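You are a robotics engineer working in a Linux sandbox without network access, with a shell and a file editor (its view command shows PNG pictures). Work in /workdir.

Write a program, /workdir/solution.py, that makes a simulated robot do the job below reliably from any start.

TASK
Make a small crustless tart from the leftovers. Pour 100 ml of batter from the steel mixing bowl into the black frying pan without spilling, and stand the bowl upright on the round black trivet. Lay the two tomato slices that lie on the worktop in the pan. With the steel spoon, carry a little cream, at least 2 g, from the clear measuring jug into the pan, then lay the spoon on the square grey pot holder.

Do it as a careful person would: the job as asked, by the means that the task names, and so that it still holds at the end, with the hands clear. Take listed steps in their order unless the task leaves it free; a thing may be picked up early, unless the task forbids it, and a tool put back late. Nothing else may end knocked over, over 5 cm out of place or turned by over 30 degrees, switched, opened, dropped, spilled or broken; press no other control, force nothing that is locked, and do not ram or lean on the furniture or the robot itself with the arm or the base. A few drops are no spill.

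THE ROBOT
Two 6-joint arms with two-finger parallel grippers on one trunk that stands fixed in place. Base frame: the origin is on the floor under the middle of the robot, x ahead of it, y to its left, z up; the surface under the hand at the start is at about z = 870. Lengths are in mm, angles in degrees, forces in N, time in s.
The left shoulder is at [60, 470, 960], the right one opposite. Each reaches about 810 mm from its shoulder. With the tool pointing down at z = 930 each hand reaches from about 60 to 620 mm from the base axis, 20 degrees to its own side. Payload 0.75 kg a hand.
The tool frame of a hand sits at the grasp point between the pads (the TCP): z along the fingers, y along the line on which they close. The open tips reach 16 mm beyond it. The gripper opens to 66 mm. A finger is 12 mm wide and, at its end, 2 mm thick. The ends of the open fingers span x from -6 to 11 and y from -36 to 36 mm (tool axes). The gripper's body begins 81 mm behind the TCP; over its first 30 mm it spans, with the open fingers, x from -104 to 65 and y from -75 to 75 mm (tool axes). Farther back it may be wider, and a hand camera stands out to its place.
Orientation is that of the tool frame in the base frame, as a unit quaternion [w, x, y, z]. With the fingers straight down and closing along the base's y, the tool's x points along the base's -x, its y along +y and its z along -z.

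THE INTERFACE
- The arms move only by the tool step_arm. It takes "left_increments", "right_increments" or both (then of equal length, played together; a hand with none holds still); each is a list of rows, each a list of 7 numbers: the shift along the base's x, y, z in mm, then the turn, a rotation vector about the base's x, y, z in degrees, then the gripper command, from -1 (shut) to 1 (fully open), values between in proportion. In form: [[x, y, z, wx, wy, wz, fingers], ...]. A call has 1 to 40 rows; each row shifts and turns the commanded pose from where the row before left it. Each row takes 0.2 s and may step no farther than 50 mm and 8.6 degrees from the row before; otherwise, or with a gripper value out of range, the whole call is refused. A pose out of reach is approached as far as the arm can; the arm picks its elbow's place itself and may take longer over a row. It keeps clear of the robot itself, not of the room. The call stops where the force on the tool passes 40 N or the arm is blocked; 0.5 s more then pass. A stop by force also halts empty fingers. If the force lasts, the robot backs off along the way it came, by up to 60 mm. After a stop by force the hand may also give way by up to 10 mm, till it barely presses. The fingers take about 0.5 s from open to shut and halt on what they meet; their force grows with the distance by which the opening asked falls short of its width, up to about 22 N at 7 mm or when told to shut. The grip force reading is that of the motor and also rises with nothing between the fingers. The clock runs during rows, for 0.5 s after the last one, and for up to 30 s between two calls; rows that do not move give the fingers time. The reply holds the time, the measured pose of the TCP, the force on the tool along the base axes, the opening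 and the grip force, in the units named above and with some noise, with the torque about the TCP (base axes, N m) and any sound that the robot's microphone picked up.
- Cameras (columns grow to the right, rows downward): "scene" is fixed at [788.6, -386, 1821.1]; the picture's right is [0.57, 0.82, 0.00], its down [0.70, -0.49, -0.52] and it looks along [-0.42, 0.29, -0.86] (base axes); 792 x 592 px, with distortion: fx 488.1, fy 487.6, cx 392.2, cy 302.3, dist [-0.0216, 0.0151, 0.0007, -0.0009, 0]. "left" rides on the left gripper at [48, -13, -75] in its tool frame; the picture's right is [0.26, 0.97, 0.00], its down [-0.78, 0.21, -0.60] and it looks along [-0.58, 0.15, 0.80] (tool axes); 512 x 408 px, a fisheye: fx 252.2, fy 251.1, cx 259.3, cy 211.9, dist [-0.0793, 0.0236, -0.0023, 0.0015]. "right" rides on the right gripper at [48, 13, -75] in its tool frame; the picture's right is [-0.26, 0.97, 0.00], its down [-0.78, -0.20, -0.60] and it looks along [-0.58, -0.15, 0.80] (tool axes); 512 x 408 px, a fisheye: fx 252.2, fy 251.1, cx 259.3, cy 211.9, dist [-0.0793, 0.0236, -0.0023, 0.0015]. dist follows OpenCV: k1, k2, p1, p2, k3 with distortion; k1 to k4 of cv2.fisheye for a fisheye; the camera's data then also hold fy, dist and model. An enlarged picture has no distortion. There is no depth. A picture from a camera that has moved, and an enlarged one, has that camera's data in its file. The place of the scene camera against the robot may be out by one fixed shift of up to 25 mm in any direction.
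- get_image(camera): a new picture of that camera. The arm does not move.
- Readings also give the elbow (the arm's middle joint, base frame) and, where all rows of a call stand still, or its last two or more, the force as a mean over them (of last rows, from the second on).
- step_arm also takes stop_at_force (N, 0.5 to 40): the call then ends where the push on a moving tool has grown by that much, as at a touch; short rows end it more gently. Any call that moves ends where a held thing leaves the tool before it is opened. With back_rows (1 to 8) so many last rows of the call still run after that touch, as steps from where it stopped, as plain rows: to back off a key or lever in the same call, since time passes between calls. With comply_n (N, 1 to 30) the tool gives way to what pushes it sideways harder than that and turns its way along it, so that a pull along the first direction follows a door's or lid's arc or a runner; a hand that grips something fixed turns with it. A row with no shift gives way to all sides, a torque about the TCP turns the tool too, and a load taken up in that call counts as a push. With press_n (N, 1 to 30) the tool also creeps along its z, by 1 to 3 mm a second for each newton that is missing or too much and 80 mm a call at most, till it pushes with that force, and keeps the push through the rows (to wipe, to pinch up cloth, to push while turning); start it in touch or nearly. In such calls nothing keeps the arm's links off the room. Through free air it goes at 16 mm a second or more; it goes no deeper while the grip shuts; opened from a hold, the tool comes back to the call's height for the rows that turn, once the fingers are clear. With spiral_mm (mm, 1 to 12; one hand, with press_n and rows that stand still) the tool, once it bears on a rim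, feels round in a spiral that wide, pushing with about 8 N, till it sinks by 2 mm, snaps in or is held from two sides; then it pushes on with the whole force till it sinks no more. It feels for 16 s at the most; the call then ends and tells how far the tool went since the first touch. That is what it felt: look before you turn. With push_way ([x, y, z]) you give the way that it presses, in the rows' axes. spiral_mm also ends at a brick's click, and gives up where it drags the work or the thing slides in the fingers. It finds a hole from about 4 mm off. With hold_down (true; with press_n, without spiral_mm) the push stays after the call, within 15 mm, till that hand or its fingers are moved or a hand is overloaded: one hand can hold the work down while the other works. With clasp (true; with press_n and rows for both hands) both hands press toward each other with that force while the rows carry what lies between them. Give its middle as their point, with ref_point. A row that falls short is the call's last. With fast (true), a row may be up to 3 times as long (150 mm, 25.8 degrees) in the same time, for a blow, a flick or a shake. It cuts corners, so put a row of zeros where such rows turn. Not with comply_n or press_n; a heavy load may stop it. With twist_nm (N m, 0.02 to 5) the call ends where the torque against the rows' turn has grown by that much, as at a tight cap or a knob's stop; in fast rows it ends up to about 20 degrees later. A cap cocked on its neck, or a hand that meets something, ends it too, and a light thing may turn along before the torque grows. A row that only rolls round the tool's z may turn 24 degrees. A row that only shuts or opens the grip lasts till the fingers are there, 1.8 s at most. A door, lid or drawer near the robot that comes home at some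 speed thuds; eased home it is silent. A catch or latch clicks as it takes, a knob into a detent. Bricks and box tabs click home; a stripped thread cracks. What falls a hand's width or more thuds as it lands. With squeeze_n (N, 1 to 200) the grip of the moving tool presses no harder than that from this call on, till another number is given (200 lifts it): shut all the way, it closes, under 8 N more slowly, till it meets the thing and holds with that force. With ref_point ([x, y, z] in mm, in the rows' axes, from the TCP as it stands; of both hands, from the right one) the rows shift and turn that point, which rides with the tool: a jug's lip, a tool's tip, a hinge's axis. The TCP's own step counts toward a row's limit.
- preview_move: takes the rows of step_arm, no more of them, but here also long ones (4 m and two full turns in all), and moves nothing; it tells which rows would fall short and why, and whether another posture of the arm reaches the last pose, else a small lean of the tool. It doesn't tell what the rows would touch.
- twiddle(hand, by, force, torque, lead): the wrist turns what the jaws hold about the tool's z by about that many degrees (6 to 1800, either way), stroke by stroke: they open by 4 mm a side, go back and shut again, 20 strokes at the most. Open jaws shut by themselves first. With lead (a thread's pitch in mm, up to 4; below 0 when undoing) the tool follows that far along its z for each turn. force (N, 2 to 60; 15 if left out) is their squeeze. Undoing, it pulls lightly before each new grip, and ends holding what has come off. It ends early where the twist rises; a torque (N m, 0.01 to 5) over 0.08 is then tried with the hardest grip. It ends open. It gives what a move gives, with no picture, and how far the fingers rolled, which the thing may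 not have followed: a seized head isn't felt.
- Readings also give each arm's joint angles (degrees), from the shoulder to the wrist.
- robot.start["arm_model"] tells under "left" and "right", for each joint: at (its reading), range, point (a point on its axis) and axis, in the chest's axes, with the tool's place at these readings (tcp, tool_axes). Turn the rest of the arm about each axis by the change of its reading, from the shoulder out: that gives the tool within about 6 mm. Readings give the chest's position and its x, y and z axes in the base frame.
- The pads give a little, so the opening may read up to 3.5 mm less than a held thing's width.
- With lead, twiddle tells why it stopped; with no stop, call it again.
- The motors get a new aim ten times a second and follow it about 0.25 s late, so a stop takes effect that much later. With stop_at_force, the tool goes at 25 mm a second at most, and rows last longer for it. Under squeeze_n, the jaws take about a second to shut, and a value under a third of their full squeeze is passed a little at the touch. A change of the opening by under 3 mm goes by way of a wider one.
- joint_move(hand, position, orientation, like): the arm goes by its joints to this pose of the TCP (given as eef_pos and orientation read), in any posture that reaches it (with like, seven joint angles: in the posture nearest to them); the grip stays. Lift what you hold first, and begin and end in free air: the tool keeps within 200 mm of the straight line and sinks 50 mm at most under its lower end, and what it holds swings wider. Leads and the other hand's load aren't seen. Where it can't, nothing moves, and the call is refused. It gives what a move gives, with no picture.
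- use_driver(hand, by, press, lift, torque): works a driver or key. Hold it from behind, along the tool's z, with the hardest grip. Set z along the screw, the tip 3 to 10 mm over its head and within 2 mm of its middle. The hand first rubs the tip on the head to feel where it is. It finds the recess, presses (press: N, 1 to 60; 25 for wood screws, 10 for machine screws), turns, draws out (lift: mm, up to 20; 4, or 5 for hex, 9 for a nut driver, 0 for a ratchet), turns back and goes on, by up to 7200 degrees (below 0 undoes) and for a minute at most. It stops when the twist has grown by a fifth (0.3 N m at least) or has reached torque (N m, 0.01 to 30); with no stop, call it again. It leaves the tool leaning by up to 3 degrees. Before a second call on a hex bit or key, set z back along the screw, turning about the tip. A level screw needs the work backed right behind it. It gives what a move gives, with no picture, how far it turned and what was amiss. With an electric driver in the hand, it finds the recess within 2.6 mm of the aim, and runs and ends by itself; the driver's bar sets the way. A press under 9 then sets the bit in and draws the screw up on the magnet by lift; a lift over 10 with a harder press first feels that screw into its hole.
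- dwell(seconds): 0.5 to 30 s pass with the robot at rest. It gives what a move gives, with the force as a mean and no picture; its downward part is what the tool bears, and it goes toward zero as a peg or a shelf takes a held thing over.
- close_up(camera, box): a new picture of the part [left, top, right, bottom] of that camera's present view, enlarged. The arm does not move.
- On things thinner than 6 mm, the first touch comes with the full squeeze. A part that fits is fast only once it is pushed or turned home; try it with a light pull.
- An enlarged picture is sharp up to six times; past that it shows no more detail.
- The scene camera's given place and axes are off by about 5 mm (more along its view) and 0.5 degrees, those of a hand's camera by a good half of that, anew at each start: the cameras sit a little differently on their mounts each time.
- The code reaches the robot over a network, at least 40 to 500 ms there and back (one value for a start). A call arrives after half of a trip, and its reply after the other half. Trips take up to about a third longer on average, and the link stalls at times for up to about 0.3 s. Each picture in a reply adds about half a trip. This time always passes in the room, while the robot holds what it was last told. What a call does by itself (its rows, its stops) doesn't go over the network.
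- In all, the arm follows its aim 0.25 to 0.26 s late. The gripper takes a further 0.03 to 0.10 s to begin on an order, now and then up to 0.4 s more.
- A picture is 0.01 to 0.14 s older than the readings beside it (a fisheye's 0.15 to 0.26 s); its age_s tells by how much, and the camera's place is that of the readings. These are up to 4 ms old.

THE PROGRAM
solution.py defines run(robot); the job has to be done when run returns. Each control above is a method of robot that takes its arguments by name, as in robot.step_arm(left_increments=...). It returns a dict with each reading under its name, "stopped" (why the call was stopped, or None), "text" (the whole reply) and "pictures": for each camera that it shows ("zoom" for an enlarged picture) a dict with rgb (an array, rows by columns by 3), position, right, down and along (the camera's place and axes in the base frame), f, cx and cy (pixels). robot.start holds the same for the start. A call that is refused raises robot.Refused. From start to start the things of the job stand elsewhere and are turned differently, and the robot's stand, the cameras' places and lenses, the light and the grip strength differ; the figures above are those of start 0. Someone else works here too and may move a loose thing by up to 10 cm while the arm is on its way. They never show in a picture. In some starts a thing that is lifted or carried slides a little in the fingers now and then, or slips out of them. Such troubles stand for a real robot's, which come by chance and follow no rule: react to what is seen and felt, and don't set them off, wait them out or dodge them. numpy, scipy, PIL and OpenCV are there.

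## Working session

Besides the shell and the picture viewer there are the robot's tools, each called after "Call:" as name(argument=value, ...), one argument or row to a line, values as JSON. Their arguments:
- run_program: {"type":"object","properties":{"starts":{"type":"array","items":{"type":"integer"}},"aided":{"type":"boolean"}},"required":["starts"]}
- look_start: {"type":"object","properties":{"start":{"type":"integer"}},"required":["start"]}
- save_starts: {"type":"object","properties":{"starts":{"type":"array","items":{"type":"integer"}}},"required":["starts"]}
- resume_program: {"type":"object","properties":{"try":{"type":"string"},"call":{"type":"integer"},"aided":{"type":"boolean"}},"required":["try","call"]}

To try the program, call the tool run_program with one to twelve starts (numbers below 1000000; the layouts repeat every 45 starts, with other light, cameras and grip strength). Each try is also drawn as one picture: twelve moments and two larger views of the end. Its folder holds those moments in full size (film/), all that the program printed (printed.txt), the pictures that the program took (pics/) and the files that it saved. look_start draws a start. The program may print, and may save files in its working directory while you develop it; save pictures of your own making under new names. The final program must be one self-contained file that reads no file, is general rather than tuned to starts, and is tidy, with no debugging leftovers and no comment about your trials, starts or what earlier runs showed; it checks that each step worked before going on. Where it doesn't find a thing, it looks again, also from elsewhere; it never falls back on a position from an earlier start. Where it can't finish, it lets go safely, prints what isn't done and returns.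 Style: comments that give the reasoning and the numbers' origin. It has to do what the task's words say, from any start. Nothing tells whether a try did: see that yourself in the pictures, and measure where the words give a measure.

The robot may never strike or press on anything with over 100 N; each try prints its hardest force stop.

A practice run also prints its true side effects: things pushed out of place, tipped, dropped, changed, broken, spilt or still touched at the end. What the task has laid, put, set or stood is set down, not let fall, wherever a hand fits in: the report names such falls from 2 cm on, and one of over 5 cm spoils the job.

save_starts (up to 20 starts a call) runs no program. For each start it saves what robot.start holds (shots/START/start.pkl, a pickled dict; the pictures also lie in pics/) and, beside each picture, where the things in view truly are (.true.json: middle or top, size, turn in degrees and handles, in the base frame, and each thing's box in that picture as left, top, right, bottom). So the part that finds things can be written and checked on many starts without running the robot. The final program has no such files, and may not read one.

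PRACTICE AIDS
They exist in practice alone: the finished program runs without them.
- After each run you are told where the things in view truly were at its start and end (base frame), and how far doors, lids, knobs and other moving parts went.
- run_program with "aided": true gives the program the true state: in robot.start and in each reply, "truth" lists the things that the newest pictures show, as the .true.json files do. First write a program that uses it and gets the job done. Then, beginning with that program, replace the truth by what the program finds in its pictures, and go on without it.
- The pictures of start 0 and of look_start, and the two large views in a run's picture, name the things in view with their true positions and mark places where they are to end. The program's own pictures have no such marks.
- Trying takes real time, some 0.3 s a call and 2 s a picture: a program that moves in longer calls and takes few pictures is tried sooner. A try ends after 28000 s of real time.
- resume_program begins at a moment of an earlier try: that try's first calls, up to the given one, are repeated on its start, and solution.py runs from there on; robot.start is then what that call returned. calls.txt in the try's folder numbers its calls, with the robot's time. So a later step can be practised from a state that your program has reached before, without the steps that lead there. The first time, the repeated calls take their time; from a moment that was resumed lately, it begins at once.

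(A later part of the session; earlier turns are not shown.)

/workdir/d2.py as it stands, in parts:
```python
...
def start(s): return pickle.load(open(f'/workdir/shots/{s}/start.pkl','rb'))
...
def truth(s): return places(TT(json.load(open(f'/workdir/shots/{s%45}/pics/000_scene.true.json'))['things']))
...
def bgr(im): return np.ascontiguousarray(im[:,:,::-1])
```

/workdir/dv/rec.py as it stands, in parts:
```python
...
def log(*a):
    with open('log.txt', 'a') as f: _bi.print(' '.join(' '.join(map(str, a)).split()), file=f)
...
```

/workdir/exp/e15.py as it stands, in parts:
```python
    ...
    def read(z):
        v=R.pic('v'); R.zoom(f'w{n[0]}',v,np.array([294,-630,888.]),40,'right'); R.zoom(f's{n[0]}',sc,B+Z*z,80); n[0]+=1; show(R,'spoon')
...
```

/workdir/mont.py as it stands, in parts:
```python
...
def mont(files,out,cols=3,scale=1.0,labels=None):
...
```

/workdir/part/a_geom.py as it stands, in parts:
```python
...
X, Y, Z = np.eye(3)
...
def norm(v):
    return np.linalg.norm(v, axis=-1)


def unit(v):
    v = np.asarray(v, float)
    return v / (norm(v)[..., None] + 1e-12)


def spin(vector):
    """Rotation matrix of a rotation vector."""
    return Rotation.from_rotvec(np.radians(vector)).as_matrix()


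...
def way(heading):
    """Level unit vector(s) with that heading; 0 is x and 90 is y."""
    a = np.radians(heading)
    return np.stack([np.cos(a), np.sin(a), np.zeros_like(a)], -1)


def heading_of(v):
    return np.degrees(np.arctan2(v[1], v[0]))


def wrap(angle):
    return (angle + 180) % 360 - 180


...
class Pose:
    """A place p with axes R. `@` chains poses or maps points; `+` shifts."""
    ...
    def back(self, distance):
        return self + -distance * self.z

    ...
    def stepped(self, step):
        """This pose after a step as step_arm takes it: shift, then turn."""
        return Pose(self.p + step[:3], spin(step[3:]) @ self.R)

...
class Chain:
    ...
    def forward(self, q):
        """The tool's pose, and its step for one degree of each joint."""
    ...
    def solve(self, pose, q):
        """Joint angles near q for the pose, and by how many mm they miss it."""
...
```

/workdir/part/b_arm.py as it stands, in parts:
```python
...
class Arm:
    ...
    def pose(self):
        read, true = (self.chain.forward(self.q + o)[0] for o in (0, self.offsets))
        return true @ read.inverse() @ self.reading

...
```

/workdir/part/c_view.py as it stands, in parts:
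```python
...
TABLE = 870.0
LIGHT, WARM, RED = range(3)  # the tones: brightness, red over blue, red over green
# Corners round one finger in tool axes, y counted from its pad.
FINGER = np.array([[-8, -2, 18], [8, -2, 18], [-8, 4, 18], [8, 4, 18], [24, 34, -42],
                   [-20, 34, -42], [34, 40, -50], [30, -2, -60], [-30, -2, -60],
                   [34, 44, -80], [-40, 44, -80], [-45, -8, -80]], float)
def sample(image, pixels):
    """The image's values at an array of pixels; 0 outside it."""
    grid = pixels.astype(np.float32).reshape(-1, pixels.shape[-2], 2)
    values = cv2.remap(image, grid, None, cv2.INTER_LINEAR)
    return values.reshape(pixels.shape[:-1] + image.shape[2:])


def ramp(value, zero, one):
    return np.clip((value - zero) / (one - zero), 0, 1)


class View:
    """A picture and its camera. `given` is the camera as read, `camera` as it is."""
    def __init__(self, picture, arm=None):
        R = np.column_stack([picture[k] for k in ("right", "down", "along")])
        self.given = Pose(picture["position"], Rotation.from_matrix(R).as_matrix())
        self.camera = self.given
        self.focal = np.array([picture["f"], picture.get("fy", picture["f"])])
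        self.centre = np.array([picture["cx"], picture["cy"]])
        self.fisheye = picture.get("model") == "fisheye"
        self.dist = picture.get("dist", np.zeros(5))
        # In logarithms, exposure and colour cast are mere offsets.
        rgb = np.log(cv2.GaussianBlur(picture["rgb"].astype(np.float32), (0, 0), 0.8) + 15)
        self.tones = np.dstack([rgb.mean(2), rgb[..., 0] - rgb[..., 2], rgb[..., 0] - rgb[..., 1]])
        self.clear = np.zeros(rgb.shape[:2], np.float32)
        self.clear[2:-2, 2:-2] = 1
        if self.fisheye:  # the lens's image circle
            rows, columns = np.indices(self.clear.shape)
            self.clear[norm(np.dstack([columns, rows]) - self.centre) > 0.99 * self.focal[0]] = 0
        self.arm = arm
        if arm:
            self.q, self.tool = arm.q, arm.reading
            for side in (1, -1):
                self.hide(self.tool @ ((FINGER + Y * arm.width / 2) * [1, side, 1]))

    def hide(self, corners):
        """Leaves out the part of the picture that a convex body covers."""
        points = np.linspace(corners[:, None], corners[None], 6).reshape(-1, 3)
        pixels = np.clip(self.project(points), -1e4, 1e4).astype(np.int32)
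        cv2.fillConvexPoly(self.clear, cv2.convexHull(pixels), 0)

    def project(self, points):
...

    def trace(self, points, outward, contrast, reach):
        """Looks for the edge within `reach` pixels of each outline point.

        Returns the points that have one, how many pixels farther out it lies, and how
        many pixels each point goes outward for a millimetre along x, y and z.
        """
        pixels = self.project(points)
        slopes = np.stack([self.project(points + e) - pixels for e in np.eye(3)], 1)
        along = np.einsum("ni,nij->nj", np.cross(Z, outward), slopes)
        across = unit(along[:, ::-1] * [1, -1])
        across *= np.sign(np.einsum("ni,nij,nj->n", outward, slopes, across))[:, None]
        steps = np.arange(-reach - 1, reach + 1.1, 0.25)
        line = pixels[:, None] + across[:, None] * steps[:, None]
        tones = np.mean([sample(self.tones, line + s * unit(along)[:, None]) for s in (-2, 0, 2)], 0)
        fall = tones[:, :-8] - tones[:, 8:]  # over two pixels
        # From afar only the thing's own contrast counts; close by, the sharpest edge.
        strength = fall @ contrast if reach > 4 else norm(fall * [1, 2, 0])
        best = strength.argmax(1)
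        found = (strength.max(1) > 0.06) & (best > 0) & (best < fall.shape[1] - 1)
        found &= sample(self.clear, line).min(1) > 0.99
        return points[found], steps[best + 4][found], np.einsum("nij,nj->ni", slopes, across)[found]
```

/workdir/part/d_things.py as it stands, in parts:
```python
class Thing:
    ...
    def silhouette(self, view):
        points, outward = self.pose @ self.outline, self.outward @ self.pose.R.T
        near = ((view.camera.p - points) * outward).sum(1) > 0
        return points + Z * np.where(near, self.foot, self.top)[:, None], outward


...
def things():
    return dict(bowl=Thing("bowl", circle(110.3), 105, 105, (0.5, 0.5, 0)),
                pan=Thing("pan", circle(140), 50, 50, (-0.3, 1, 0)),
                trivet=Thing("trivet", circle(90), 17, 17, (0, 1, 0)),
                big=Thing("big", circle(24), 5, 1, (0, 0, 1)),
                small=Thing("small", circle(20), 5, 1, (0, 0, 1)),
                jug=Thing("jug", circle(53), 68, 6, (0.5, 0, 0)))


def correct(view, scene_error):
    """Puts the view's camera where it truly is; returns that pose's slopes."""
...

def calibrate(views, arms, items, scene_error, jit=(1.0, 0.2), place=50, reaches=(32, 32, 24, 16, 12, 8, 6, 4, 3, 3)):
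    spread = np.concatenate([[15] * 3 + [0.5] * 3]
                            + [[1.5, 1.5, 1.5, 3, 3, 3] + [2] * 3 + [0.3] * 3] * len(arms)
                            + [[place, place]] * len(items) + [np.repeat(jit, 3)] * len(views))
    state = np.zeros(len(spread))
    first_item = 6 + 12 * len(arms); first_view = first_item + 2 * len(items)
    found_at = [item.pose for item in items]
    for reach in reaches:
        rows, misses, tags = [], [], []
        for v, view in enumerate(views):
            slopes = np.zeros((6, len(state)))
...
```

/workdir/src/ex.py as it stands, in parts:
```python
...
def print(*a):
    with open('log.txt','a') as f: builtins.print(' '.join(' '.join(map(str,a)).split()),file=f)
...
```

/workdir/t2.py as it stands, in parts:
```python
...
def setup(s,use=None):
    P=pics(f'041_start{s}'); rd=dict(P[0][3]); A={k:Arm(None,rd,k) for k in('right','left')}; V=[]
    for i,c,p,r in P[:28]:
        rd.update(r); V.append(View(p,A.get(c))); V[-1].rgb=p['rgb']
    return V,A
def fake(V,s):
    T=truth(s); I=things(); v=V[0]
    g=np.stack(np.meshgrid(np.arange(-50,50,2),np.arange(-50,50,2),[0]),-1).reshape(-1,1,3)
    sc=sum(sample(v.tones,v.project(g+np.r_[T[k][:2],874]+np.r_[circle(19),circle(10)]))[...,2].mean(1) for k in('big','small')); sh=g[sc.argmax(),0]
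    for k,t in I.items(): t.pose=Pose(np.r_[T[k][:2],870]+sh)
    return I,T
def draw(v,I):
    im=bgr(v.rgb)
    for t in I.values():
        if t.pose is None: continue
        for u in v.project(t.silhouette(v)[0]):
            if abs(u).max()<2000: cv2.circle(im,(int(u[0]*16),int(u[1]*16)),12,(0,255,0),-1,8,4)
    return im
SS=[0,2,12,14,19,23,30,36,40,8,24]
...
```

View /workdir/v/a.png

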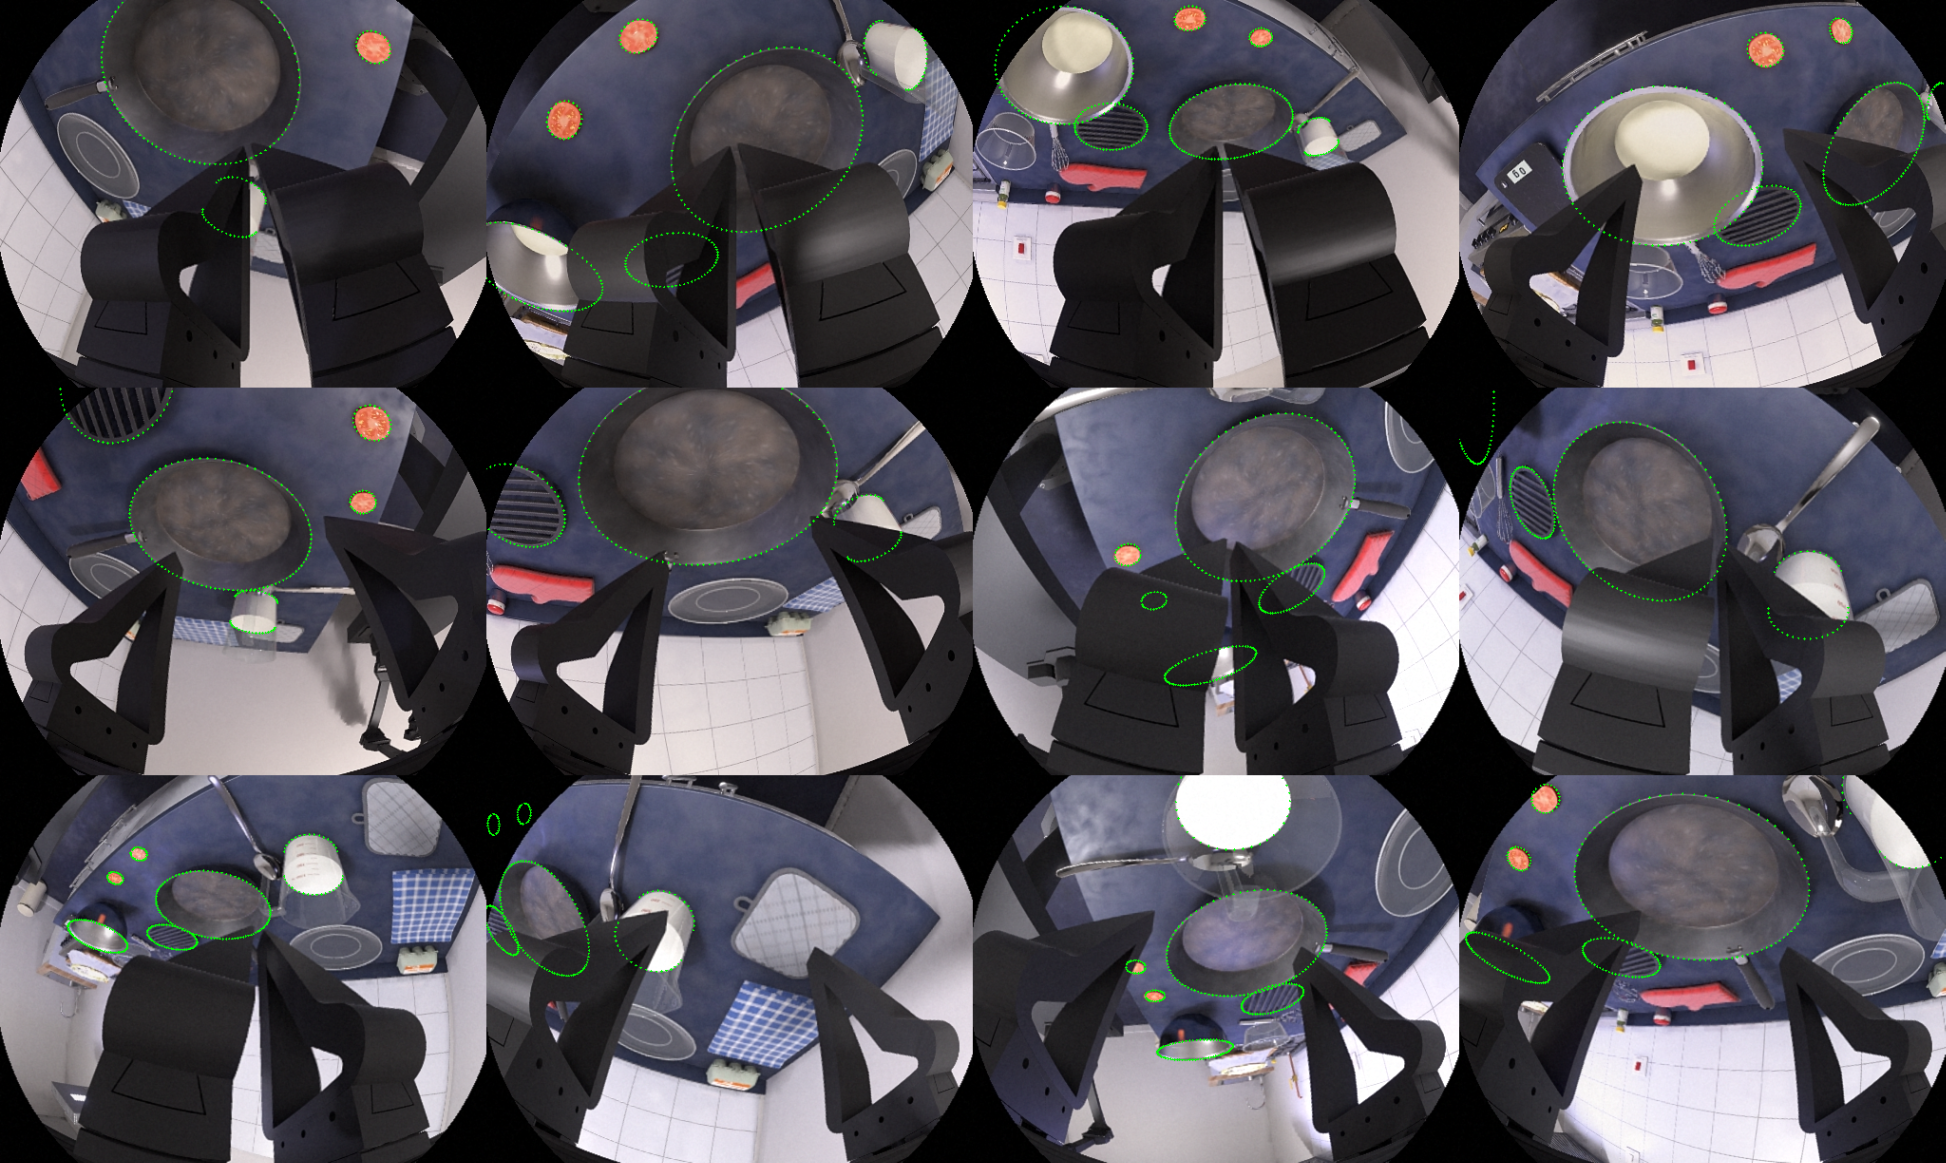

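```bash
cd /workdir && cat > t3.py <<'EOF'
from t2 import *
def grav(ch,q):
    tool,J=ch.forward(q)
    def tau(p,n): 
        t=np.array([-(J[2,j]+np.radians(np.cross(J[3:,j],p-tool.p))[2]) for j in range(6)])*57.3/1000; t[n:]=0; return t
    w=tool.back(200).p
    return tau(tool.back(110).p,6)*8+tau(w,3)*8, tau(tool@[40,0,-75],6)*10
names=[f'{k}.{p}' for k in things() for p in('r','top','foot')]+['cx','cy','f']+[f'k{j+1}' for j in range(1,5)]+['b4','b5','b6']+[f'dir{j+1}' for j in range(6)]
N=len(names); D=[]
for s in SS:
    V,A=setup(s); I,T=fake(V,s); e=np.zeros(6); arms=list(A.values()); items=list(I.values())
    calibrate(V,arms,items,e)
    x0=np.r_[e,arms[0].offsets,arms[0].mount,arms[1].offsets,arms[1].mount,np.concatenate([t.pose.p[:2]-T[k][:2] for k,t in I.items()]),np.zeros(6*len(V))]
    sp=np.concatenate([[15]*3+[.5]*3]+[[1.5,1.5,1.5,3,3,3]+[2]*3+[.3]*3]*2+[[.7,.7]]*6+[np.repeat((.5,.1),3)]*len(V))
    rows=[];G=[];M=[];tg=[]
    for v,view in enumerate(V):
        sl=np.zeros((6,len(sp))); own=correct(view,e); at=6+12*arms.index(view.arm) if view.arm else 0; sl[:,at:at+own.shape[1]]=own; sl[:,42+6*v:48+6*v]=np.eye(6)
        for i,it in enumerate(items):
            p,m,g=view.trace(*it.silhouette(view),it.contrast,4)
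            r=-np.hstack([g,np.radians(np.cross(p-view.camera.p,g))])@sl; r[:,30+2*i:32+2*i]=g[:,:2]
            h=np.zeros((len(m),N)); h[:,3*i]=(g*unit((p-it.pose.p)*[1,1,0])).sum(1); top=abs(p[:,2]-870-it.top)<.01; h[:,3*i+1]=g[:,2]*top; h[:,3*i+2]=g[:,2]*~top
            if view.arm and len(m):
                uv=view.project(p); S=np.stack([view.project(p+k)-uv for k in np.eye(3)],1); n=np.array([np.linalg.lstsq(a,b)[0] for a,b in zip(S,g)])
                h[:,18:20]=n; h[:,20]=((uv-view.centre)*n).sum(1)/100
                t,t2=grav(view.arm.chain,view.q); Jq=r[:,at:at+6]
                h[:,21:25]=Jq[:,1:5]*t[1:5]; h[:,25]=Jq[:,3]*np.tanh(t[3]/.1); h[:,26]=Jq[:,4]*np.tanh(t[4]/.1); h[:,27]=Jq[:,5]*np.tanh(t2[5]/.05)
                if V[v-1].arm is view.arm: h[:,28:34]=Jq*np.tanh((view.q-V[v-1].q)/3)
            rows.append(r);G.append(h);M.append(m);tg+=[v]*len(m)
    D.append((np.vstack(rows),np.vstack(G),np.concatenate(M),x0,sp,np.array(tg)))
pickle.dump((names,D),open('v/D.pkl','wb'))
EOF
cat > t4.py <<'EOF'
import pickle,numpy as np
np.set_printoptions(precision=2,suppress=True,linewidth=200)
names,D=pickle.load(open('v/D.pkl','rb')); N=len(names)
def go(on):
    pr=np.array([5. if any(n.startswith(o) or n.endswith(o) for o in on) else 1e-4 for n in names]); g=np.zeros(N); xs=[np.zeros(len(d[3])) for d in D]
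    for it in range(8):
        H=np.diag(pr**-2); b=np.zeros(N); K=[]; cost=0
        for (A,G,m,x0,sp,tg),x in zip(D,xs):
            r=m-A@x-G@g; w=1/(.5+r*r); cost+=np.log(.5+r*r).sum()+(((x+x0)/sp)**2).sum()
            Hi=np.linalg.inv((A.T*w)@A+np.diag(sp**-2)); C=(A.T*w)@G; a=(A.T*w)@m-x0/sp**2
            H+=(G.T*w)@G-C.T@Hi@C; b+=(G.T*w)@m-C.T@Hi@a; K.append((Hi,C,a))
        g=np.linalg.solve(H,b); xs=[Hi@(a-C@g) for Hi,C,a in K]
    sd=np.sqrt(np.diag(np.linalg.inv(H))); X=np.array([x+d[3] for x,d in zip(xs,D)])
    print(on,'cost',round(cost),' '.join(f'{n}={v:.2f}±{s:.2f}' for n,v,s,p in zip(names,g,sd,pr) if p>1))
    print('  mean',X[:,:30].mean(0),'\n  sd',X[:,:30].std(0),'\n  jit',X[:,42:].reshape(-1,6).std(0))
go([]); go(['.r','.top','.foot']); go(['.r','.top','.foot','cx','cy','f','k']); go(['.r','.top','.foot','cx','cy','f','k','b4','b5','b6','dir'])
EOF
python t3.py && python t4.py
```

```text
[] cost -4109 
  mean [ 0.19  1.41 -7.8  -0.04 -0.18  0.2  -0.07 -0.35  0.25  0.96 -0.89 -1.34 -0.09 -0.69 -1.3  -0.03 -0.15  0.   -0.04  0.17 -0.33 -0.31  0.46  0.47 -0.    0.27 -0.56 -0.1  -0.01 -0.01] 
  sd [7.61 7.27 6.44 0.28 0.18 0.2  0.83 0.27 0.44 2.38 0.79 1.58 2.19 1.11 2.01 0.14 0.13 0.03 0.97 0.29 0.45 2.36 1.04 1.74 1.7  2.32 2.41 0.2  0.17 0.05] 
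  jit [0.39 0.43 0.33 0.08 0.07 0.06]
['.r', '.top', '.foot'] cost -7389 bowl.r=0.21±0.04 bowl.top=-0.34±0.16 bowl.foot=0.00±5.00 pan.r=-0.12±0.04 pan.top=-1.46±0.17 pan.foot=0.00±5.00 trivet.r=-0.28±0.04 trivet.top=-1.29±0.19 trivet.foot=0.00±5.00 big.r=0.76±0.04 big.top=1.65±0.18 big.foot=1.60±0.18 small.r=0.72±0.04 small.top=1.38±0.18 small.foot=1.08±0.18 jug.r=-0.79±0.04 jug.top=-0.32±0.19 jug.foot=-1.31±0.19
  mean [ 5.42  1.77 -9.15 -0.09  0.17  0.2  -0.06 -0.17  0.19  1.   -0.88 -1.28 -0.33 -1.29 -2.07 -0.09 -0.1   0.01 -0.08  0.34 -0.41 -0.26  0.5   0.5   0.15  0.74 -0.5   0.03 -0.07 -0.02] 
  sd [6.8  7.29 5.81 0.27 0.18 0.19 0.83 0.27 0.44 2.37 0.79 1.58 2.23 1.15 1.98 0.14 0.13 0.03 0.97 0.3  0.45 2.36 1.02 1.75 1.76 2.33 2.37 0.22 0.19 0.05] 
  jit [0.37 0.45 0.36 0.08 0.07 0.06]
['.r', '.top', '.foot', 'cx', 'cy', 'f', 'k'] cost -7463 bowl.r=0.19±0.04 bowl.top=-0.40±0.18 bowl.foot=0.00±5.00 pan.r=-0.16±0.04 pan.top=-1.52±0.20 pan.foot=0.00±5.00 trivet.r=-0.29±0.04 trivet.top=-1.44±0.21 trivet.foot=0.00±5.00 big.r=0.77±0.04 big.top=1.54±0.21 big.foot=1.53±0.20 small.r=0.73±0.04 small.top=1.28±0.20 small.foot=1.01±0.20 jug.r=-0.76±0.04 jug.top=-0.53±0.23 jug.foot=-1.43±0.22 cx=0.63±0.13 cy=0.72±0.11 f=-0.00±0.03 k2=0.01±0.00 k3=0.06±0.03 k4=-0.01±0.04 k5=0.10±0.05
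  mean [ 5.41  1.94 -9.22 -0.1   0.17  0.19 -0.05 -0.25 -0.07  0.99 -0.9  -1.33 -0.6  -1.18 -2.14 -0.18 -0.25  0.01 -0.08  0.22 -0.61 -0.26  0.44  0.59 -0.    0.92 -0.4  -0.12 -0.17 -0.02] 
  sd [6.83 7.3  5.79 0.27 0.18 0.19 0.83 0.27 0.43 2.37 0.79 1.58 2.24 1.15 1.97 0.14 0.13 0.03 0.97 0.31 0.46 2.36 1.03 1.75 1.77 2.34 2.37 0.22 0.19 0.05] 
  jit [0.36 0.45 0.35 0.08 0.07 0.06]
['.r', '.top', '.foot', 'cx', 'cy', 'f', 'k', 'b4', 'b5', 'b6', 'dir'] cost -7521 bowl.r=0.19±0.04 bowl.top=-0.54±0.19 bowl.foot=0.00±5.00 pan.r=-0.09±0.04 pan.top=-1.69±0.21 pan.foot=0.00±5.00 trivet.r=-0.27±0.04 trivet.top=-1.67±0.22 trivet.foot=0.00±5.00 big.r=0.79±0.04 big.top=1.36±0.21 big.foot=1.34±0.21 small.r=0.74±0.04 small.top=1.09±0.21 small.foot=0.82±0.21 jug.r=-0.74±0.04 jug.top=-0.71±0.24 jug.foot=-1.63±0.22 cx=0.54±0.13 cy=0.82±0.11 f=-0.02±0.03 k2=0.00±0.00 k3=-0.00±0.04 k4=-0.24±0.13 k5=0.07±0.11 b4=0.13±0.06 b5=0.06±0.03 b6=-0.01±0.01 dir1=0.04±0.01 dir2=0.04±0.01 dir3=0.00±0.01 dir4=0.02±0.01 dir5=0.01±0.01 dir6=0.02±0.01
  mean [ 5.48  1.7  -9.14 -0.1   0.18  0.19 -0.07 -0.25  0.23  1.02 -0.92 -1.33 -0.71 -1.24 -1.88 -0.16 -0.29  0.01 -0.1   0.22 -0.35 -0.22  0.47  0.57 -0.14  0.96  0.01 -0.12 -0.21 -0.02] 
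  sd [6.83 7.27 5.75 0.27 0.18 0.19 0.83 0.27 0.44 2.37 0.79 1.57 2.26 1.14 1.96 0.14 0.13 0.03 0.97 0.31 0.46 2.36 1.03 1.75 1.78 2.34 2.4  0.22 0.19 0.05] 
  jit [0.35 0.44 0.35 0.08 0.06 0.06]
```

```bash
cd /workdir && sed -i 's/circle(110.3), 105, 105/circle(110.4), 104.6, 104.6/; s/circle(140), 50, 50/circle(139.9), 48.5, 48.5/; s/circle(90), 17, 17/circle(89.7), 15.6, 15.6/; s/circle(24), 5, 1/circle(24.7), 6.4, 2.3/; s/circle(20), 5, 1/circle(20.7), 6.4, 2.3/; s/circle(53), 68, 6/circle(52.2), 67.6, 4.6/; s/jit=(1.0, 0.2)/jit=(0.5, 0.1)/; s/\[\[1.5, 1.5, 1.5, 3, 3, 3\]/[[1, 0.6, 0.6, 3, 1.5, 2]/' part/d_things.py && python t2.py | grep bowl && cat > t5.py <<'EOF'
from t2 import *
C={}
for s in SS:
    V,A=setup(s); I,T=fake(V,s); e=np.zeros(6); calibrate(V,list(A.values()),list(I.values()),e)
    C[s]=(e,{k:(a.offsets,a.mount) for k,a in A.items()},{k:t.pose.p for k,t in I.items()})
pickle.dump(C,open('v/C.pkl','wb'))
EOF
python t5.py; cat >> t2.py <<'EOF'
def ready(s):
    e,O,Pl=pickle.load(open('v/C.pkl','rb'))[s]; V,A=setup(s)
    for k,a in A.items(): a.offsets,a.mount=O[k]
    for v in V: correct(v,e)
    T=truth(s); sh=Pl['jug'][:2]-T['jug'][:2]
    return V,{k:Pose(Pl[k] if k in Pl else np.r_[t[:2]+sh,870],spin(Z*t[2])) for k,t in T.items()}
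def plan(v,pose,hx,hy,z,step=.5):
    g=np.stack(np.meshgrid(np.arange(-hx,hx,step),np.arange(hy,-hy,-step),[z]),-1)[:,:,0]
    return bgr(sample(v.rgb,v.project(pose@g)))
EOF
python -c "
from t2 import *
a=[];b=[]
for s in (0,14,19,23):
    V,T=ready(s)
    for k in (0,16,23,27): a.append(plan(V[k],T['spoon'],150,45,12,.6))
    for k in (0,23): b.append(plan(V[k],T['holder'],120,120,8,1))
    for k in (0,21,25): b+= [plan(V[k],T['jug'],120,120,z,1) for z in (68,142)]
mont(a,'v/a.png',4); mont(b,'v/b.png',8)
"
```

```text
   bowl[3.5 3.4] pan[3.9 3.7] trivet[2.9 3.4] big[2.3 2.6] small[2.1 2.4] jug[2.5 2.8]
   bowl[ 3.5 -1.4] pan[ 3.2 -0.9] trivet[ 2.7 -0.9] big[ 2.7 -2.4] small[ 2. -2.] jug[ 2.2 -1.7]
   bowl[2.9 5.6] pan[-0.4  6.2] trivet[2.  7.6] big[-0.5  3.2] small[-2.   3.5] jug[-3.9  5.2]
   bowl[0.  2.1] pan[1.2 2.5] trivet[-0.2  2. ] big[-0.1  1.9] small[-0.1  2.1] jug[0.5 2.5]
   bowl[5.2 2.3] pan[3.7 3.3] trivet[3.4 3. ] big[3.  1.8] small[2.6 1.3] jug[3.1 2.5]
   bowl[2.6 2.5] pan[3.8 2.5] trivet[2.2 2.3] big[2.8 1.7] small[2.3 1.9] jug[3.7 2.6]
   bowl[6.  3.9] pan[4.9 4.8] trivet[5.2 5.1] big[3.4 2.6] small[3.1 2.4] jug[2.4 3.3]
   bowl[ 0.6 -0.9] pan[-0.8 -0.7] trivet[-0.8 -0.2] big[-1.7 -1.9] small[-2.3 -2.2] jug[-1.6 -1.4]
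   bowl[3.  2.3] pan[2. 3.] trivet[2.8 3.7] big[1.3 1. ] small[-0.6  1.1] jug[-0.2  2. ]
   bowl[ 5.1 -1.1] pan[ 5.  -0.2] trivet[ 4.5 -0.1] big[ 3.6 -1.8] small[ 3.6 -1.7] jug[ 3.5 -1.4]
   bowl[0.7 4.5] pan[1.5 4.8] trivet[-0.3  4.2] big[-0.1  3.8] small[0.  3.5] jug[1.4 3.8]
```

View /workdir/v/a.png

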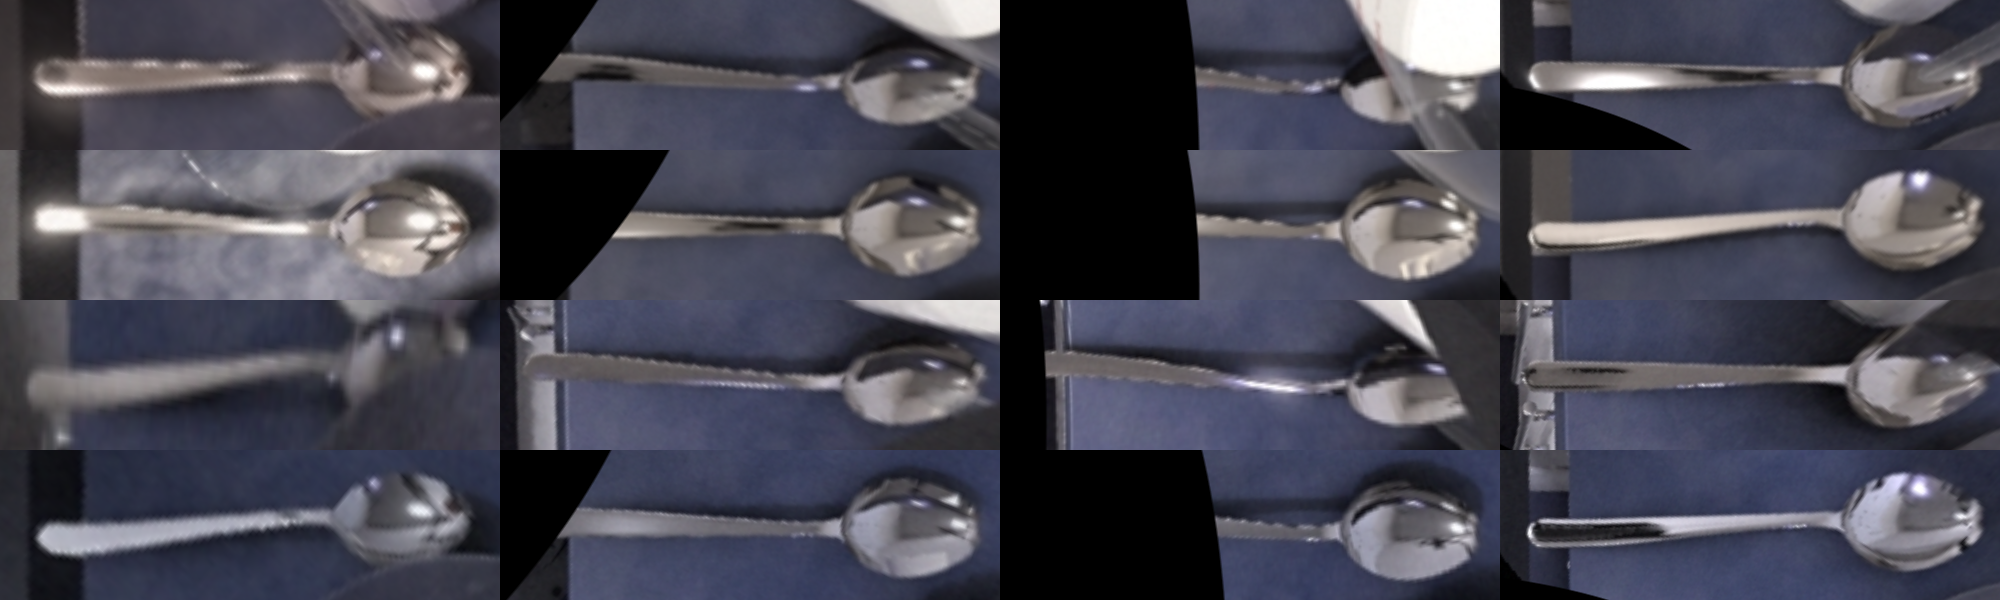

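View /workdir/v/b.png

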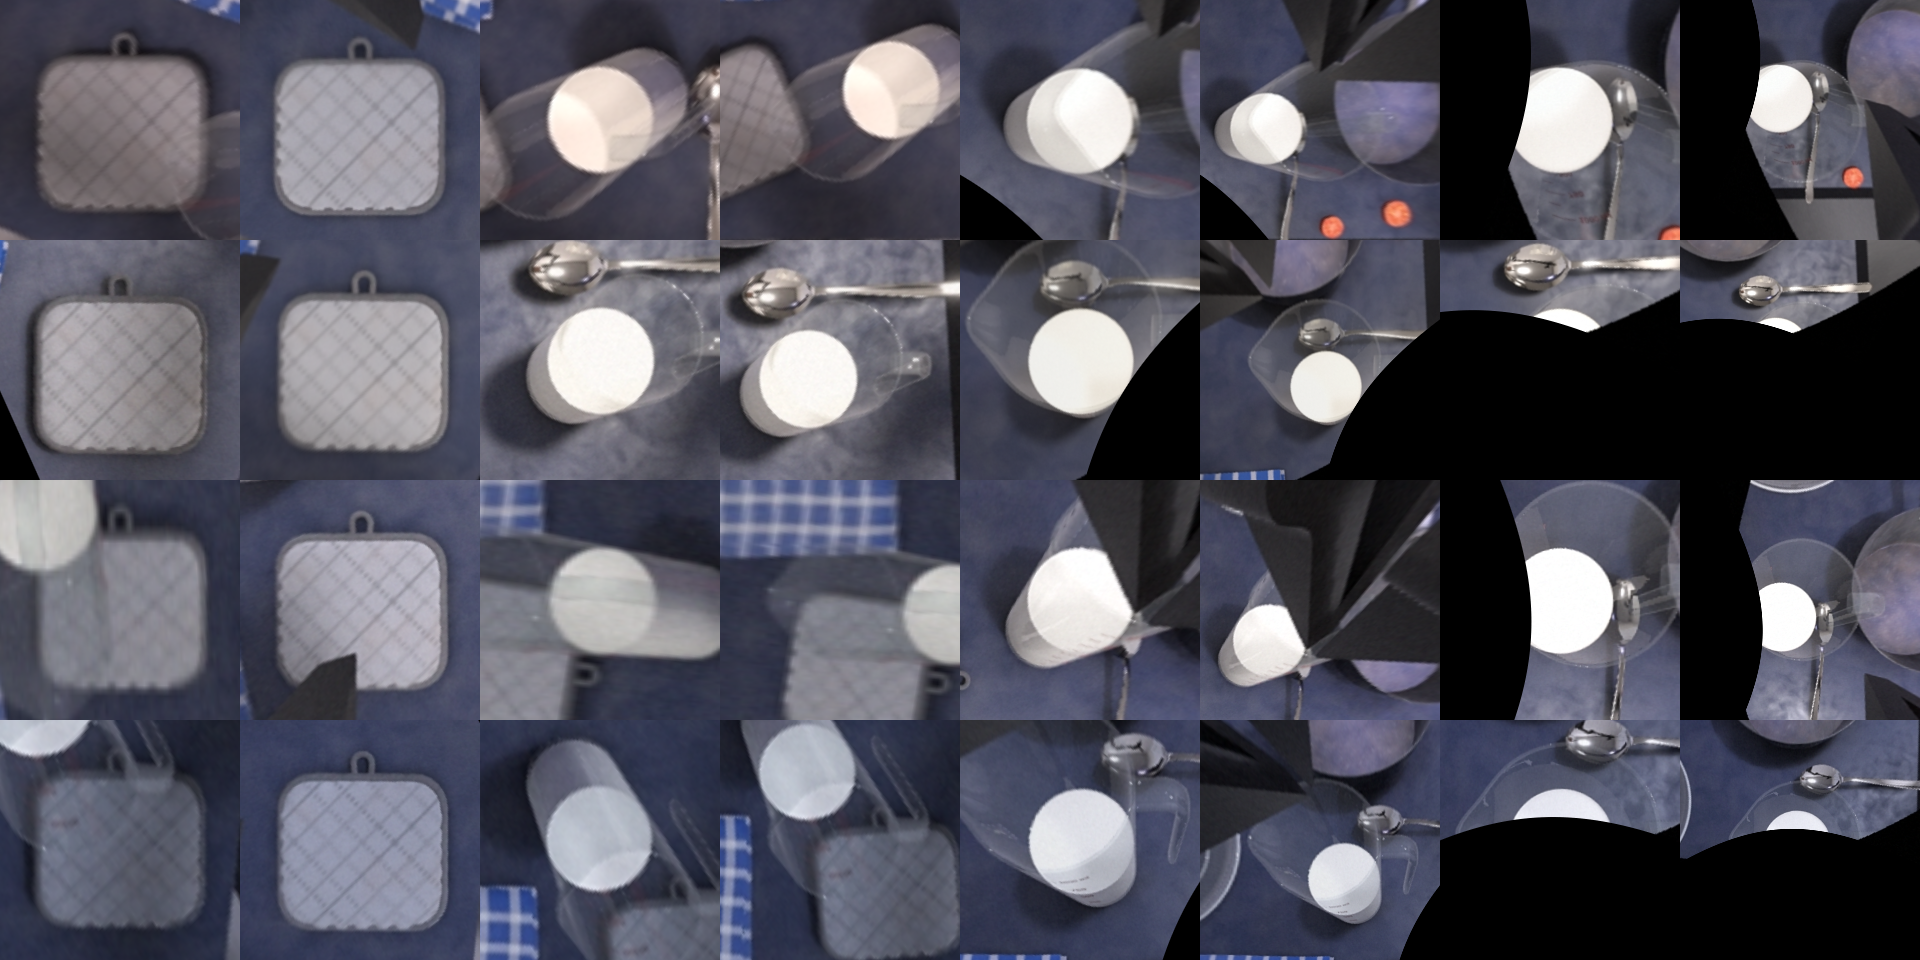

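```bash
cd /workdir && python - <<'EOF'
s=open('part/c_view.py').read()
s=s.replace('''                self.hide(self.tool @ ((FINGER + Y * arm.width / 2) * [1, side, 1]))
''','''                self.hide(self.tool @ ((FINGER + Y * arm.width / 2) * [1, side, 1]))
        # Tones count from the worktop's, which is the bluer half of what lies at its level.
        tones, clear = self.plan(TABLE, GRID[::6, ::6])
        tones = tones[clear] if clear.any() else np.zeros((1, 3), np.float32)
        self.tones -= np.median(tones[tones[:, WARM] <= np.median(tones[:, WARM])], 0)
''')
s=s.replace('''    def trace(self''','''    def plan(self, z, grid):
        """The tones as seen from above at one level, and where they can be seen."""
        pixels = self.project(grid + Z * z)
        return sample(self.tones, pixels), sample(self.clear, pixels) > 0.99

    def trace(self''')
s=s.replace('''LIGHT, WARM''','''CELL = 3  # the worktop within the arms' reach is searched in cells of this size
GRID = np.moveaxis(np.mgrid[150:950:CELL, -700:700:CELL, 0:1], 0, -1)[:, :, 0].astype(float)
LIGHT, WARM''',1)
open('part/c_view.py','w').write(s)
s=open('part/d_things.py').read()
open('part/e_calib.py','w').write('\n\n'+s[s.index('def correct'):])
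EOF
cat > part/d_things.py <<'EOF'


# ---------------------------------------------------------------------------
# The things, and how they are found
# ---------------------------------------------------------------------------

class Thing:
    """A thing's shape and looks; `pose` is where it stands, once that is known.

    `outline` goes round the thing's top, anticlockwise. On the camera's side the
    visible edge lies `skirt` lower. `looks` rates tones from 0 to 1, and holds at
    `depths` inside the outline. `contrast` is how the tones fall across the outline.
    """

    def __init__(self, name, outline, skirt, depths, looks, contrast, turns=(0,)):
        self.name, self.outline, self.skirt, self.looks = name, outline, skirt, looks
        self.contrast, self.turns = np.array(contrast), turns
        self.outward = unit(np.cross(np.roll(outline, -1, 0) - np.roll(outline, 1, 0), Z))
        self.inside = np.vstack([outline[::2] - depth * self.outward[::2] for depth in depths])
        self.pose = None

    def silhouette(self, view, pose):
        points, outward = pose @ self.outline, self.outward @ pose.R.T
        near = ((view.camera.p - points) * outward).sum(1) > 0
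        return points - np.outer(near * self.skirt, pose.z), outward

    def candidates(self, view, base):
        """The few best matches, of edges and looks, in a view from above."""
        tones, clear = view.plan(base + self.outline[:, 2].mean(), GRID)
        clear = cv2.erode(clear.astype(np.float32), None)
        dx, dy = np.gradient(tones * np.float32([1, 2, 0]), axis=(0, 1))
        power = (dx * dx + dy * dy).sum(2) * clear
        looks = self.looks(*np.moveaxis(tones, 2, 0), cv2.blur(np.sqrt(power), (7, 7))) * clear
        # Edge directions at twice their angle, so that light-dark equals dark-light.
        edges = [cv2.GaussianBlur(e.sum(2) * clear / (power + 0.03 ** 2), (0, 0), 0.7)
                 for e in (dx * dx - dy * dy, 2 * dx * dy)]
        pad, (rows, columns) = 55, clear.shape
        looks, cosines, sines = (np.pad(image, pad) for image in (looks, *edges))

        def mean_at(image, points, weights=1):
            cells = np.round(points[:, :2] / CELL).astype(int) + pad
            weights = np.broadcast_to(np.float32(weights) / len(cells), len(cells))
            return sum(w * image[i:i + rows, j:j + columns] for (i, j), w in zip(cells, weights))

        best, likeness, turned = np.zeros((3, rows, columns))
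        for turn in self.turns:
            R = spin(Z * turn)
            outline, (nx, ny, _) = self.outline @ R.T, R @ self.outward.T
            edge = mean_at(cosines, outline, nx * nx - ny * ny) + mean_at(sines, outline, 2 * nx * ny)
            around = mean_at(looks, (self.outline + 14 * self.outward)[::2] @ R.T)
            like = mean_at(looks, self.inside @ R.T) * (1 - around)
            better = edge * like > best
            best[better], likeness[better], turned[better] = (edge * like)[better], like[better], turn
        for _ in range(3):
            cell = np.unravel_index(best.argmax(), best.shape)
            yield Pose(GRID[cell] + Z * base, spin(Z * turned[cell])), best[cell], likeness[cell]
            best[norm(GRID - GRID[cell]) < 35] = 0

    def fit(self, view, pose):
        """Lays the outline on the picture's edges; also gives the share that lies on one."""
        for reach in (6, 4, 4):
            points, miss, gain = view.trace(*self.silhouette(view, pose), self.contrast, reach)
            turning = np.radians(np.cross(points - pose.p, gain)[:, 2]) * (len(self.turns) > 1)
            slopes = np.column_stack([gain[:, :2], turning])
            x, y, turn = change = robust_solve(slopes, miss, 1.0, np.array([3, 3, 2]))
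            pose = pose.stepped(np.array([x, y, 0, 0, 0, turn]))
        return pose, (np.abs(miss - slopes @ change) < 1.2).sum() / len(self.outline)


def robust_solve(slopes, miss, noise, spread, state=0):
    """Least squares that ignores outliers and keeps the state within its spread."""
    change = np.zeros(len(spread))
    for _ in range(10):
        weighted = slopes.T / (noise ** 2 + (miss - slopes @ change) ** 2)
        change = np.linalg.solve(weighted @ slopes + np.diag(spread ** -2.0),
                                 weighted @ miss - state / spread ** 2)
    return change


def circle(radius, z=0):
    count = max(24, int(0.7 * radius))
    return radius * way(np.linspace(0, 360, count, endpoint=False)) + Z * z


def rounded_square(half, z):
    points = way(np.arange(0, 360, 7.5))
    return half * points / (np.abs(points) ** 5).sum(1, keepdims=True) ** 0.2 + Z * z


def spoon_outline():
    x = np.r_[-131, -128, -122:50:15, 54, 58, 66:126:10, 126, 131, 134]
    half = np.interp(x, [-131, -128, -122, -80, 35, 54], [2, 6, 8.5, 8.5, 4, 5])
    half = np.where(x > 54, 29 * np.sqrt(np.maximum(1 - ((x - 94) / 40.5) ** 2, 0)), half)
    side = np.column_stack([x, -half, np.interp(x, [-131, 20, 54, 134], [1, 21, 14, 15])])
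    return np.vstack([side, side[::-1] * [1, -1, 1]])


def bright(light, warm, red, busy):
    return ramp(warm, 0.1, 0.25) * ramp(light, 0.1, 0.4) * ramp(red, 0.3, 0.2)


def black(light, warm, red, busy):
    return ramp(warm, 0.08, 0.2) * ramp(light, 0.5, 0.25) * ramp(red, 0.3, 0.2)


def ribbed(light, warm, red, busy):
    return ramp(busy, 0.04, 0.1) * ramp(light, 0.5, 0.25)


def tomato(light, warm, red, busy):
    return ramp(red, 0.15, 0.35)


def white(light, warm, red, busy):
    return ramp(light, 0.5, 0.8) * ramp(red, 0.3, 0.2)


def grey(light, warm, red, busy):
    return ramp(warm, 0.1, 0.2) * ramp(light, 0.1, 0.3) * ramp(red, 0.3, 0.2)


def steel(light, warm, red, busy):
    return ramp(warm, 0.1, 0.25) * ramp(busy, 0.03, 0.08) * ramp(red, 0.3, 0.2)


def things():
    return dict(bowl=Thing("bowl", circle(110.4, 104.6), 0, (5, 30, 60), bright, (0.5, 0.5, 0)),
                pan=Thing("pan", circle(139.9, 48.5), 0, (8, 16), black, (-0.3, 1, 0)),
                trivet=Thing("trivet", circle(89.7, 15.6), 0, (25, 50), ribbed, (0, 1, 0)),
                big=Thing("big", circle(24.7, 6.4), 4, (4, 12), tomato, (0, 0, 1)),
                small=Thing("small", circle(20.7, 6.4), 4, (4, 12), tomato, (0, 0, 1)),
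                jug=Thing("jug", circle(52.2, 67.6), 63, (8, 25), white, (0.5, 0, 0)),
                holder=Thing("holder", rounded_square(81, 8), 0, (15, 45), grey, (0.3, 1, 0), range(0, 90, 10)),
                spoon=Thing("spoon", spoon_outline(), 0, (4,), steel, (0.1, 1, 0), range(0, 360, 3)))
EOF
sed -i 's/item.silhouette(view)/item.silhouette(view, item.pose)/' part/e_calib.py; sed -i 's/t.silhouette(v)/t.silhouette(v,t.pose)/; s/t.pose=Pose(np.r_\[T\[k\]\[:2\],870\]+sh)/t.pose=Pose(np.r_[T[k][:2],870]+sh,spin(Z*T[k][2]))/' t2.py
cat > t6.py <<'EOF'
from t2 import *
from multiprocessing import Pool
cv2.setNumThreads(1)
K=sys.argv[1:] or list(things())
def one(job):
    kind,s=job; out=[]
    if kind=='scene':
        V=[View(start(s)['pictures']['scene'])]; I,_=fake(V,s); T={k:t.pose for k,t in I.items()}; ks=[0]
    else: V,T=ready(s); ks=[1,2,3,5,8,10,11,16,18,20,23,25,26,27]
    for n in ks:
        v=V[n]
        for k,t in things().items():
            if k not in K or (k=='spoon' and kind=='hand' and n<16): continue
            vis=(sample(v.clear,v.project(t.silhouette(v,T[k])[0]))>.99).mean()
            for r,(p,sc,like) in enumerate(t.candidates(v,870)):
                p,sh=t.fit(v,p); out.append((kind,s,n,k,r,vis,norm(T[k].p-v.camera.p),norm(p.p-T[k].p),sc,like,sh,wrap(heading_of(p.x)-heading_of(T[k].x)),p.p[0],p.p[1]))
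    return out
if __name__=='__main__':
    with Pool(2) as P: R=sum(P.map(one,[('scene',s) for s in range(60)]+[('hand',s) for s in SS],1),[])
    pickle.dump(R,open('v/R.pkl','wb'))
EOF
cat > t7.py <<'EOF'
import pickle,numpy as np
np.set_printoptions(precision=2,suppress=True,linewidth=200)
R=pickle.load(open('v/R.pkl','rb'))
for kind in('scene','hand'):
  for k in dict.fromkeys(r[3] for r in R):
    A=np.array([r[1:3]+r[4:] for r in R if r[0]==kind and r[3]==k]).reshape(-1,3,12); good=A[...,5]<25
    vis=(A[:,0,3]>.7)&((A[:,0,4]<550)|(kind=='scene')); t=A[vis][good[vis]]; f=A[~good]
    pc=lambda a,q:np.percentile(a,q)
    print(kind,k,'n',vis.sum(),'first',good[vis,0].sum(),'any',good[vis].any(1).sum(),'err',pc(t[:,5],[50,100]),'T sc',pc(t[:,6],[0,5,50]),'sh',pc(t[:,8],[0,5,50]),'F sc',pc(f[:,6],[98,100]),'sh',pc(f[:,8],[98,100]),'prod',pc(t[:,6]*t[:,8],[0,5]),pc(f[:,6]*f[:,8],[98,100]))
EOF
time OMP_NUM_THREADS=1 python t6.py; python t7.py
```

```text
scene bowl n 60 first 60 any 60 err [ 5.51 24.76] T sc [0.11 0.12 0.65] sh [0.12 0.17 0.55] F sc [0.21 0.23] sh [0.43 0.51] prod [0.02 0.02] [0.07 0.1 ]
scene pan n 60 first 60 any 60 err [4.16 9.87] T sc [0.46 0.56 0.68] sh [0.34 0.48 0.86] F sc [0.31 0.34] sh [0.51 0.55] prod [0.16 0.29] [0.11 0.12]
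scene trivet n 60 first 60 any 60 err [ 5.51 24.82] T sc [0.16 0.24 0.49] sh [0.24 0.39 0.53] F sc [0.23 0.27] sh [0.53 0.65] prod [0.04 0.11] [0.12 0.17]
scene big n 60 first 51 any 60 err [1.18 4.98] T sc [0.31 0.86 0.95] sh [0.62 0.91 1.  ] F sc [0.96 0.96] sh [0.65 0.67] prod [0.19 0.84] [0.56 0.62]
scene small n 60 first 59 any 60 err [1.02 4.86] T sc [0.79 0.91 0.95] sh [0.79 1.   1.  ] F sc [0.92 0.92] sh [0.58 0.58] prod [0.63 0.91] [0.48 0.52]
scene jug n 60 first 60 any 60 err [ 5.95 14.66] T sc [0.48 0.56 0.71] sh [0.67 0.75 0.86] F sc [0.43 0.49] sh [0.56 0.61] prod [0.37 0.45] [0.19 0.22]
scene holder n 60 first 55 any 56 err [13.41 23.54] T sc [0.19 0.24 0.71] sh [0.31 0.47 0.69] F sc [0.48 0.86] sh [0.6  0.71] prod [0.06 0.14] [0.27 0.59]
scene spoon n 60 first 58 any 60 err [ 3.4  12.15] T sc [0.28 0.31 0.45] sh [0.34 0.38 0.5 ] F sc [0.35 0.39] sh [0.58 0.6 ] prod [0.1  0.14] [0.18 0.19]
hand bowl n 7 first 7 any 7 err [0.61 1.02] T sc [0.35 0.36 0.44] sh [0.64 0.64 0.66] F sc [0.17 0.23] sh [0.61 0.73] prod [0.26 0.26] [0.07 0.12]
hand pan n 37 first 37 any 37 err [ 1.09 23.51] T sc [0.08 0.09 0.41] sh [0.2  0.26 0.7 ] F sc [0.19 0.3 ] sh [0.73 0.82] prod [0.02 0.02] [0.12 0.14]
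hand trivet n 25 first 25 any 25 err [ 1.35 24.84] T sc [0.08 0.13 0.41] sh [0.24 0.26 0.48] F sc [0.17 0.21] sh [0.44 0.52] prod [0.02 0.04] [0.04 0.06]
hand big n 50 first 42 any 50 err [0.72 1.92] T sc [0.56 0.72 0.94] sh [0.67 0.71 1.  ] F sc [0.93 0.96] sh [0.62 0.71] prod [0.37 0.52] [0.44 0.59]
hand small n 53 first 50 any 53 err [0.72 1.85] T sc [0.57 0.72 0.94] sh [0.62 0.69 1.  ] F sc [0.89 0.91] sh [0.71 0.83] prod [0.36 0.5 ] [0.42 0.53]
hand jug n 48 first 46 any 47 err [0.83 3.15] T sc [0.   0.1  0.56] sh [0.53 0.58 0.92] F sc [0.39 0.55] sh [0.58 0.78] prod [0.   0.06] [0.16 0.32]
hand holder n 10 first 10 any 10 err [14.33 19.61] T sc [0.17 0.17 0.64] sh [0.12 0.15 0.52] F sc [0.28 0.39] sh [0.46 0.58] prod [0.02 0.03] [0.11 0.15]
hand spoon n 40 first 35 any 39 err [ 1.58 24.43] T sc [0.17 0.2  0.41] sh [0.28 0.28 0.5 ] F sc [0.31 0.35] sh [0.51 0.54] prod [0.06 0.07] [0.13 0.14]
real	1m50.272s
user	3m18.089s
sys	0m2.797s
```

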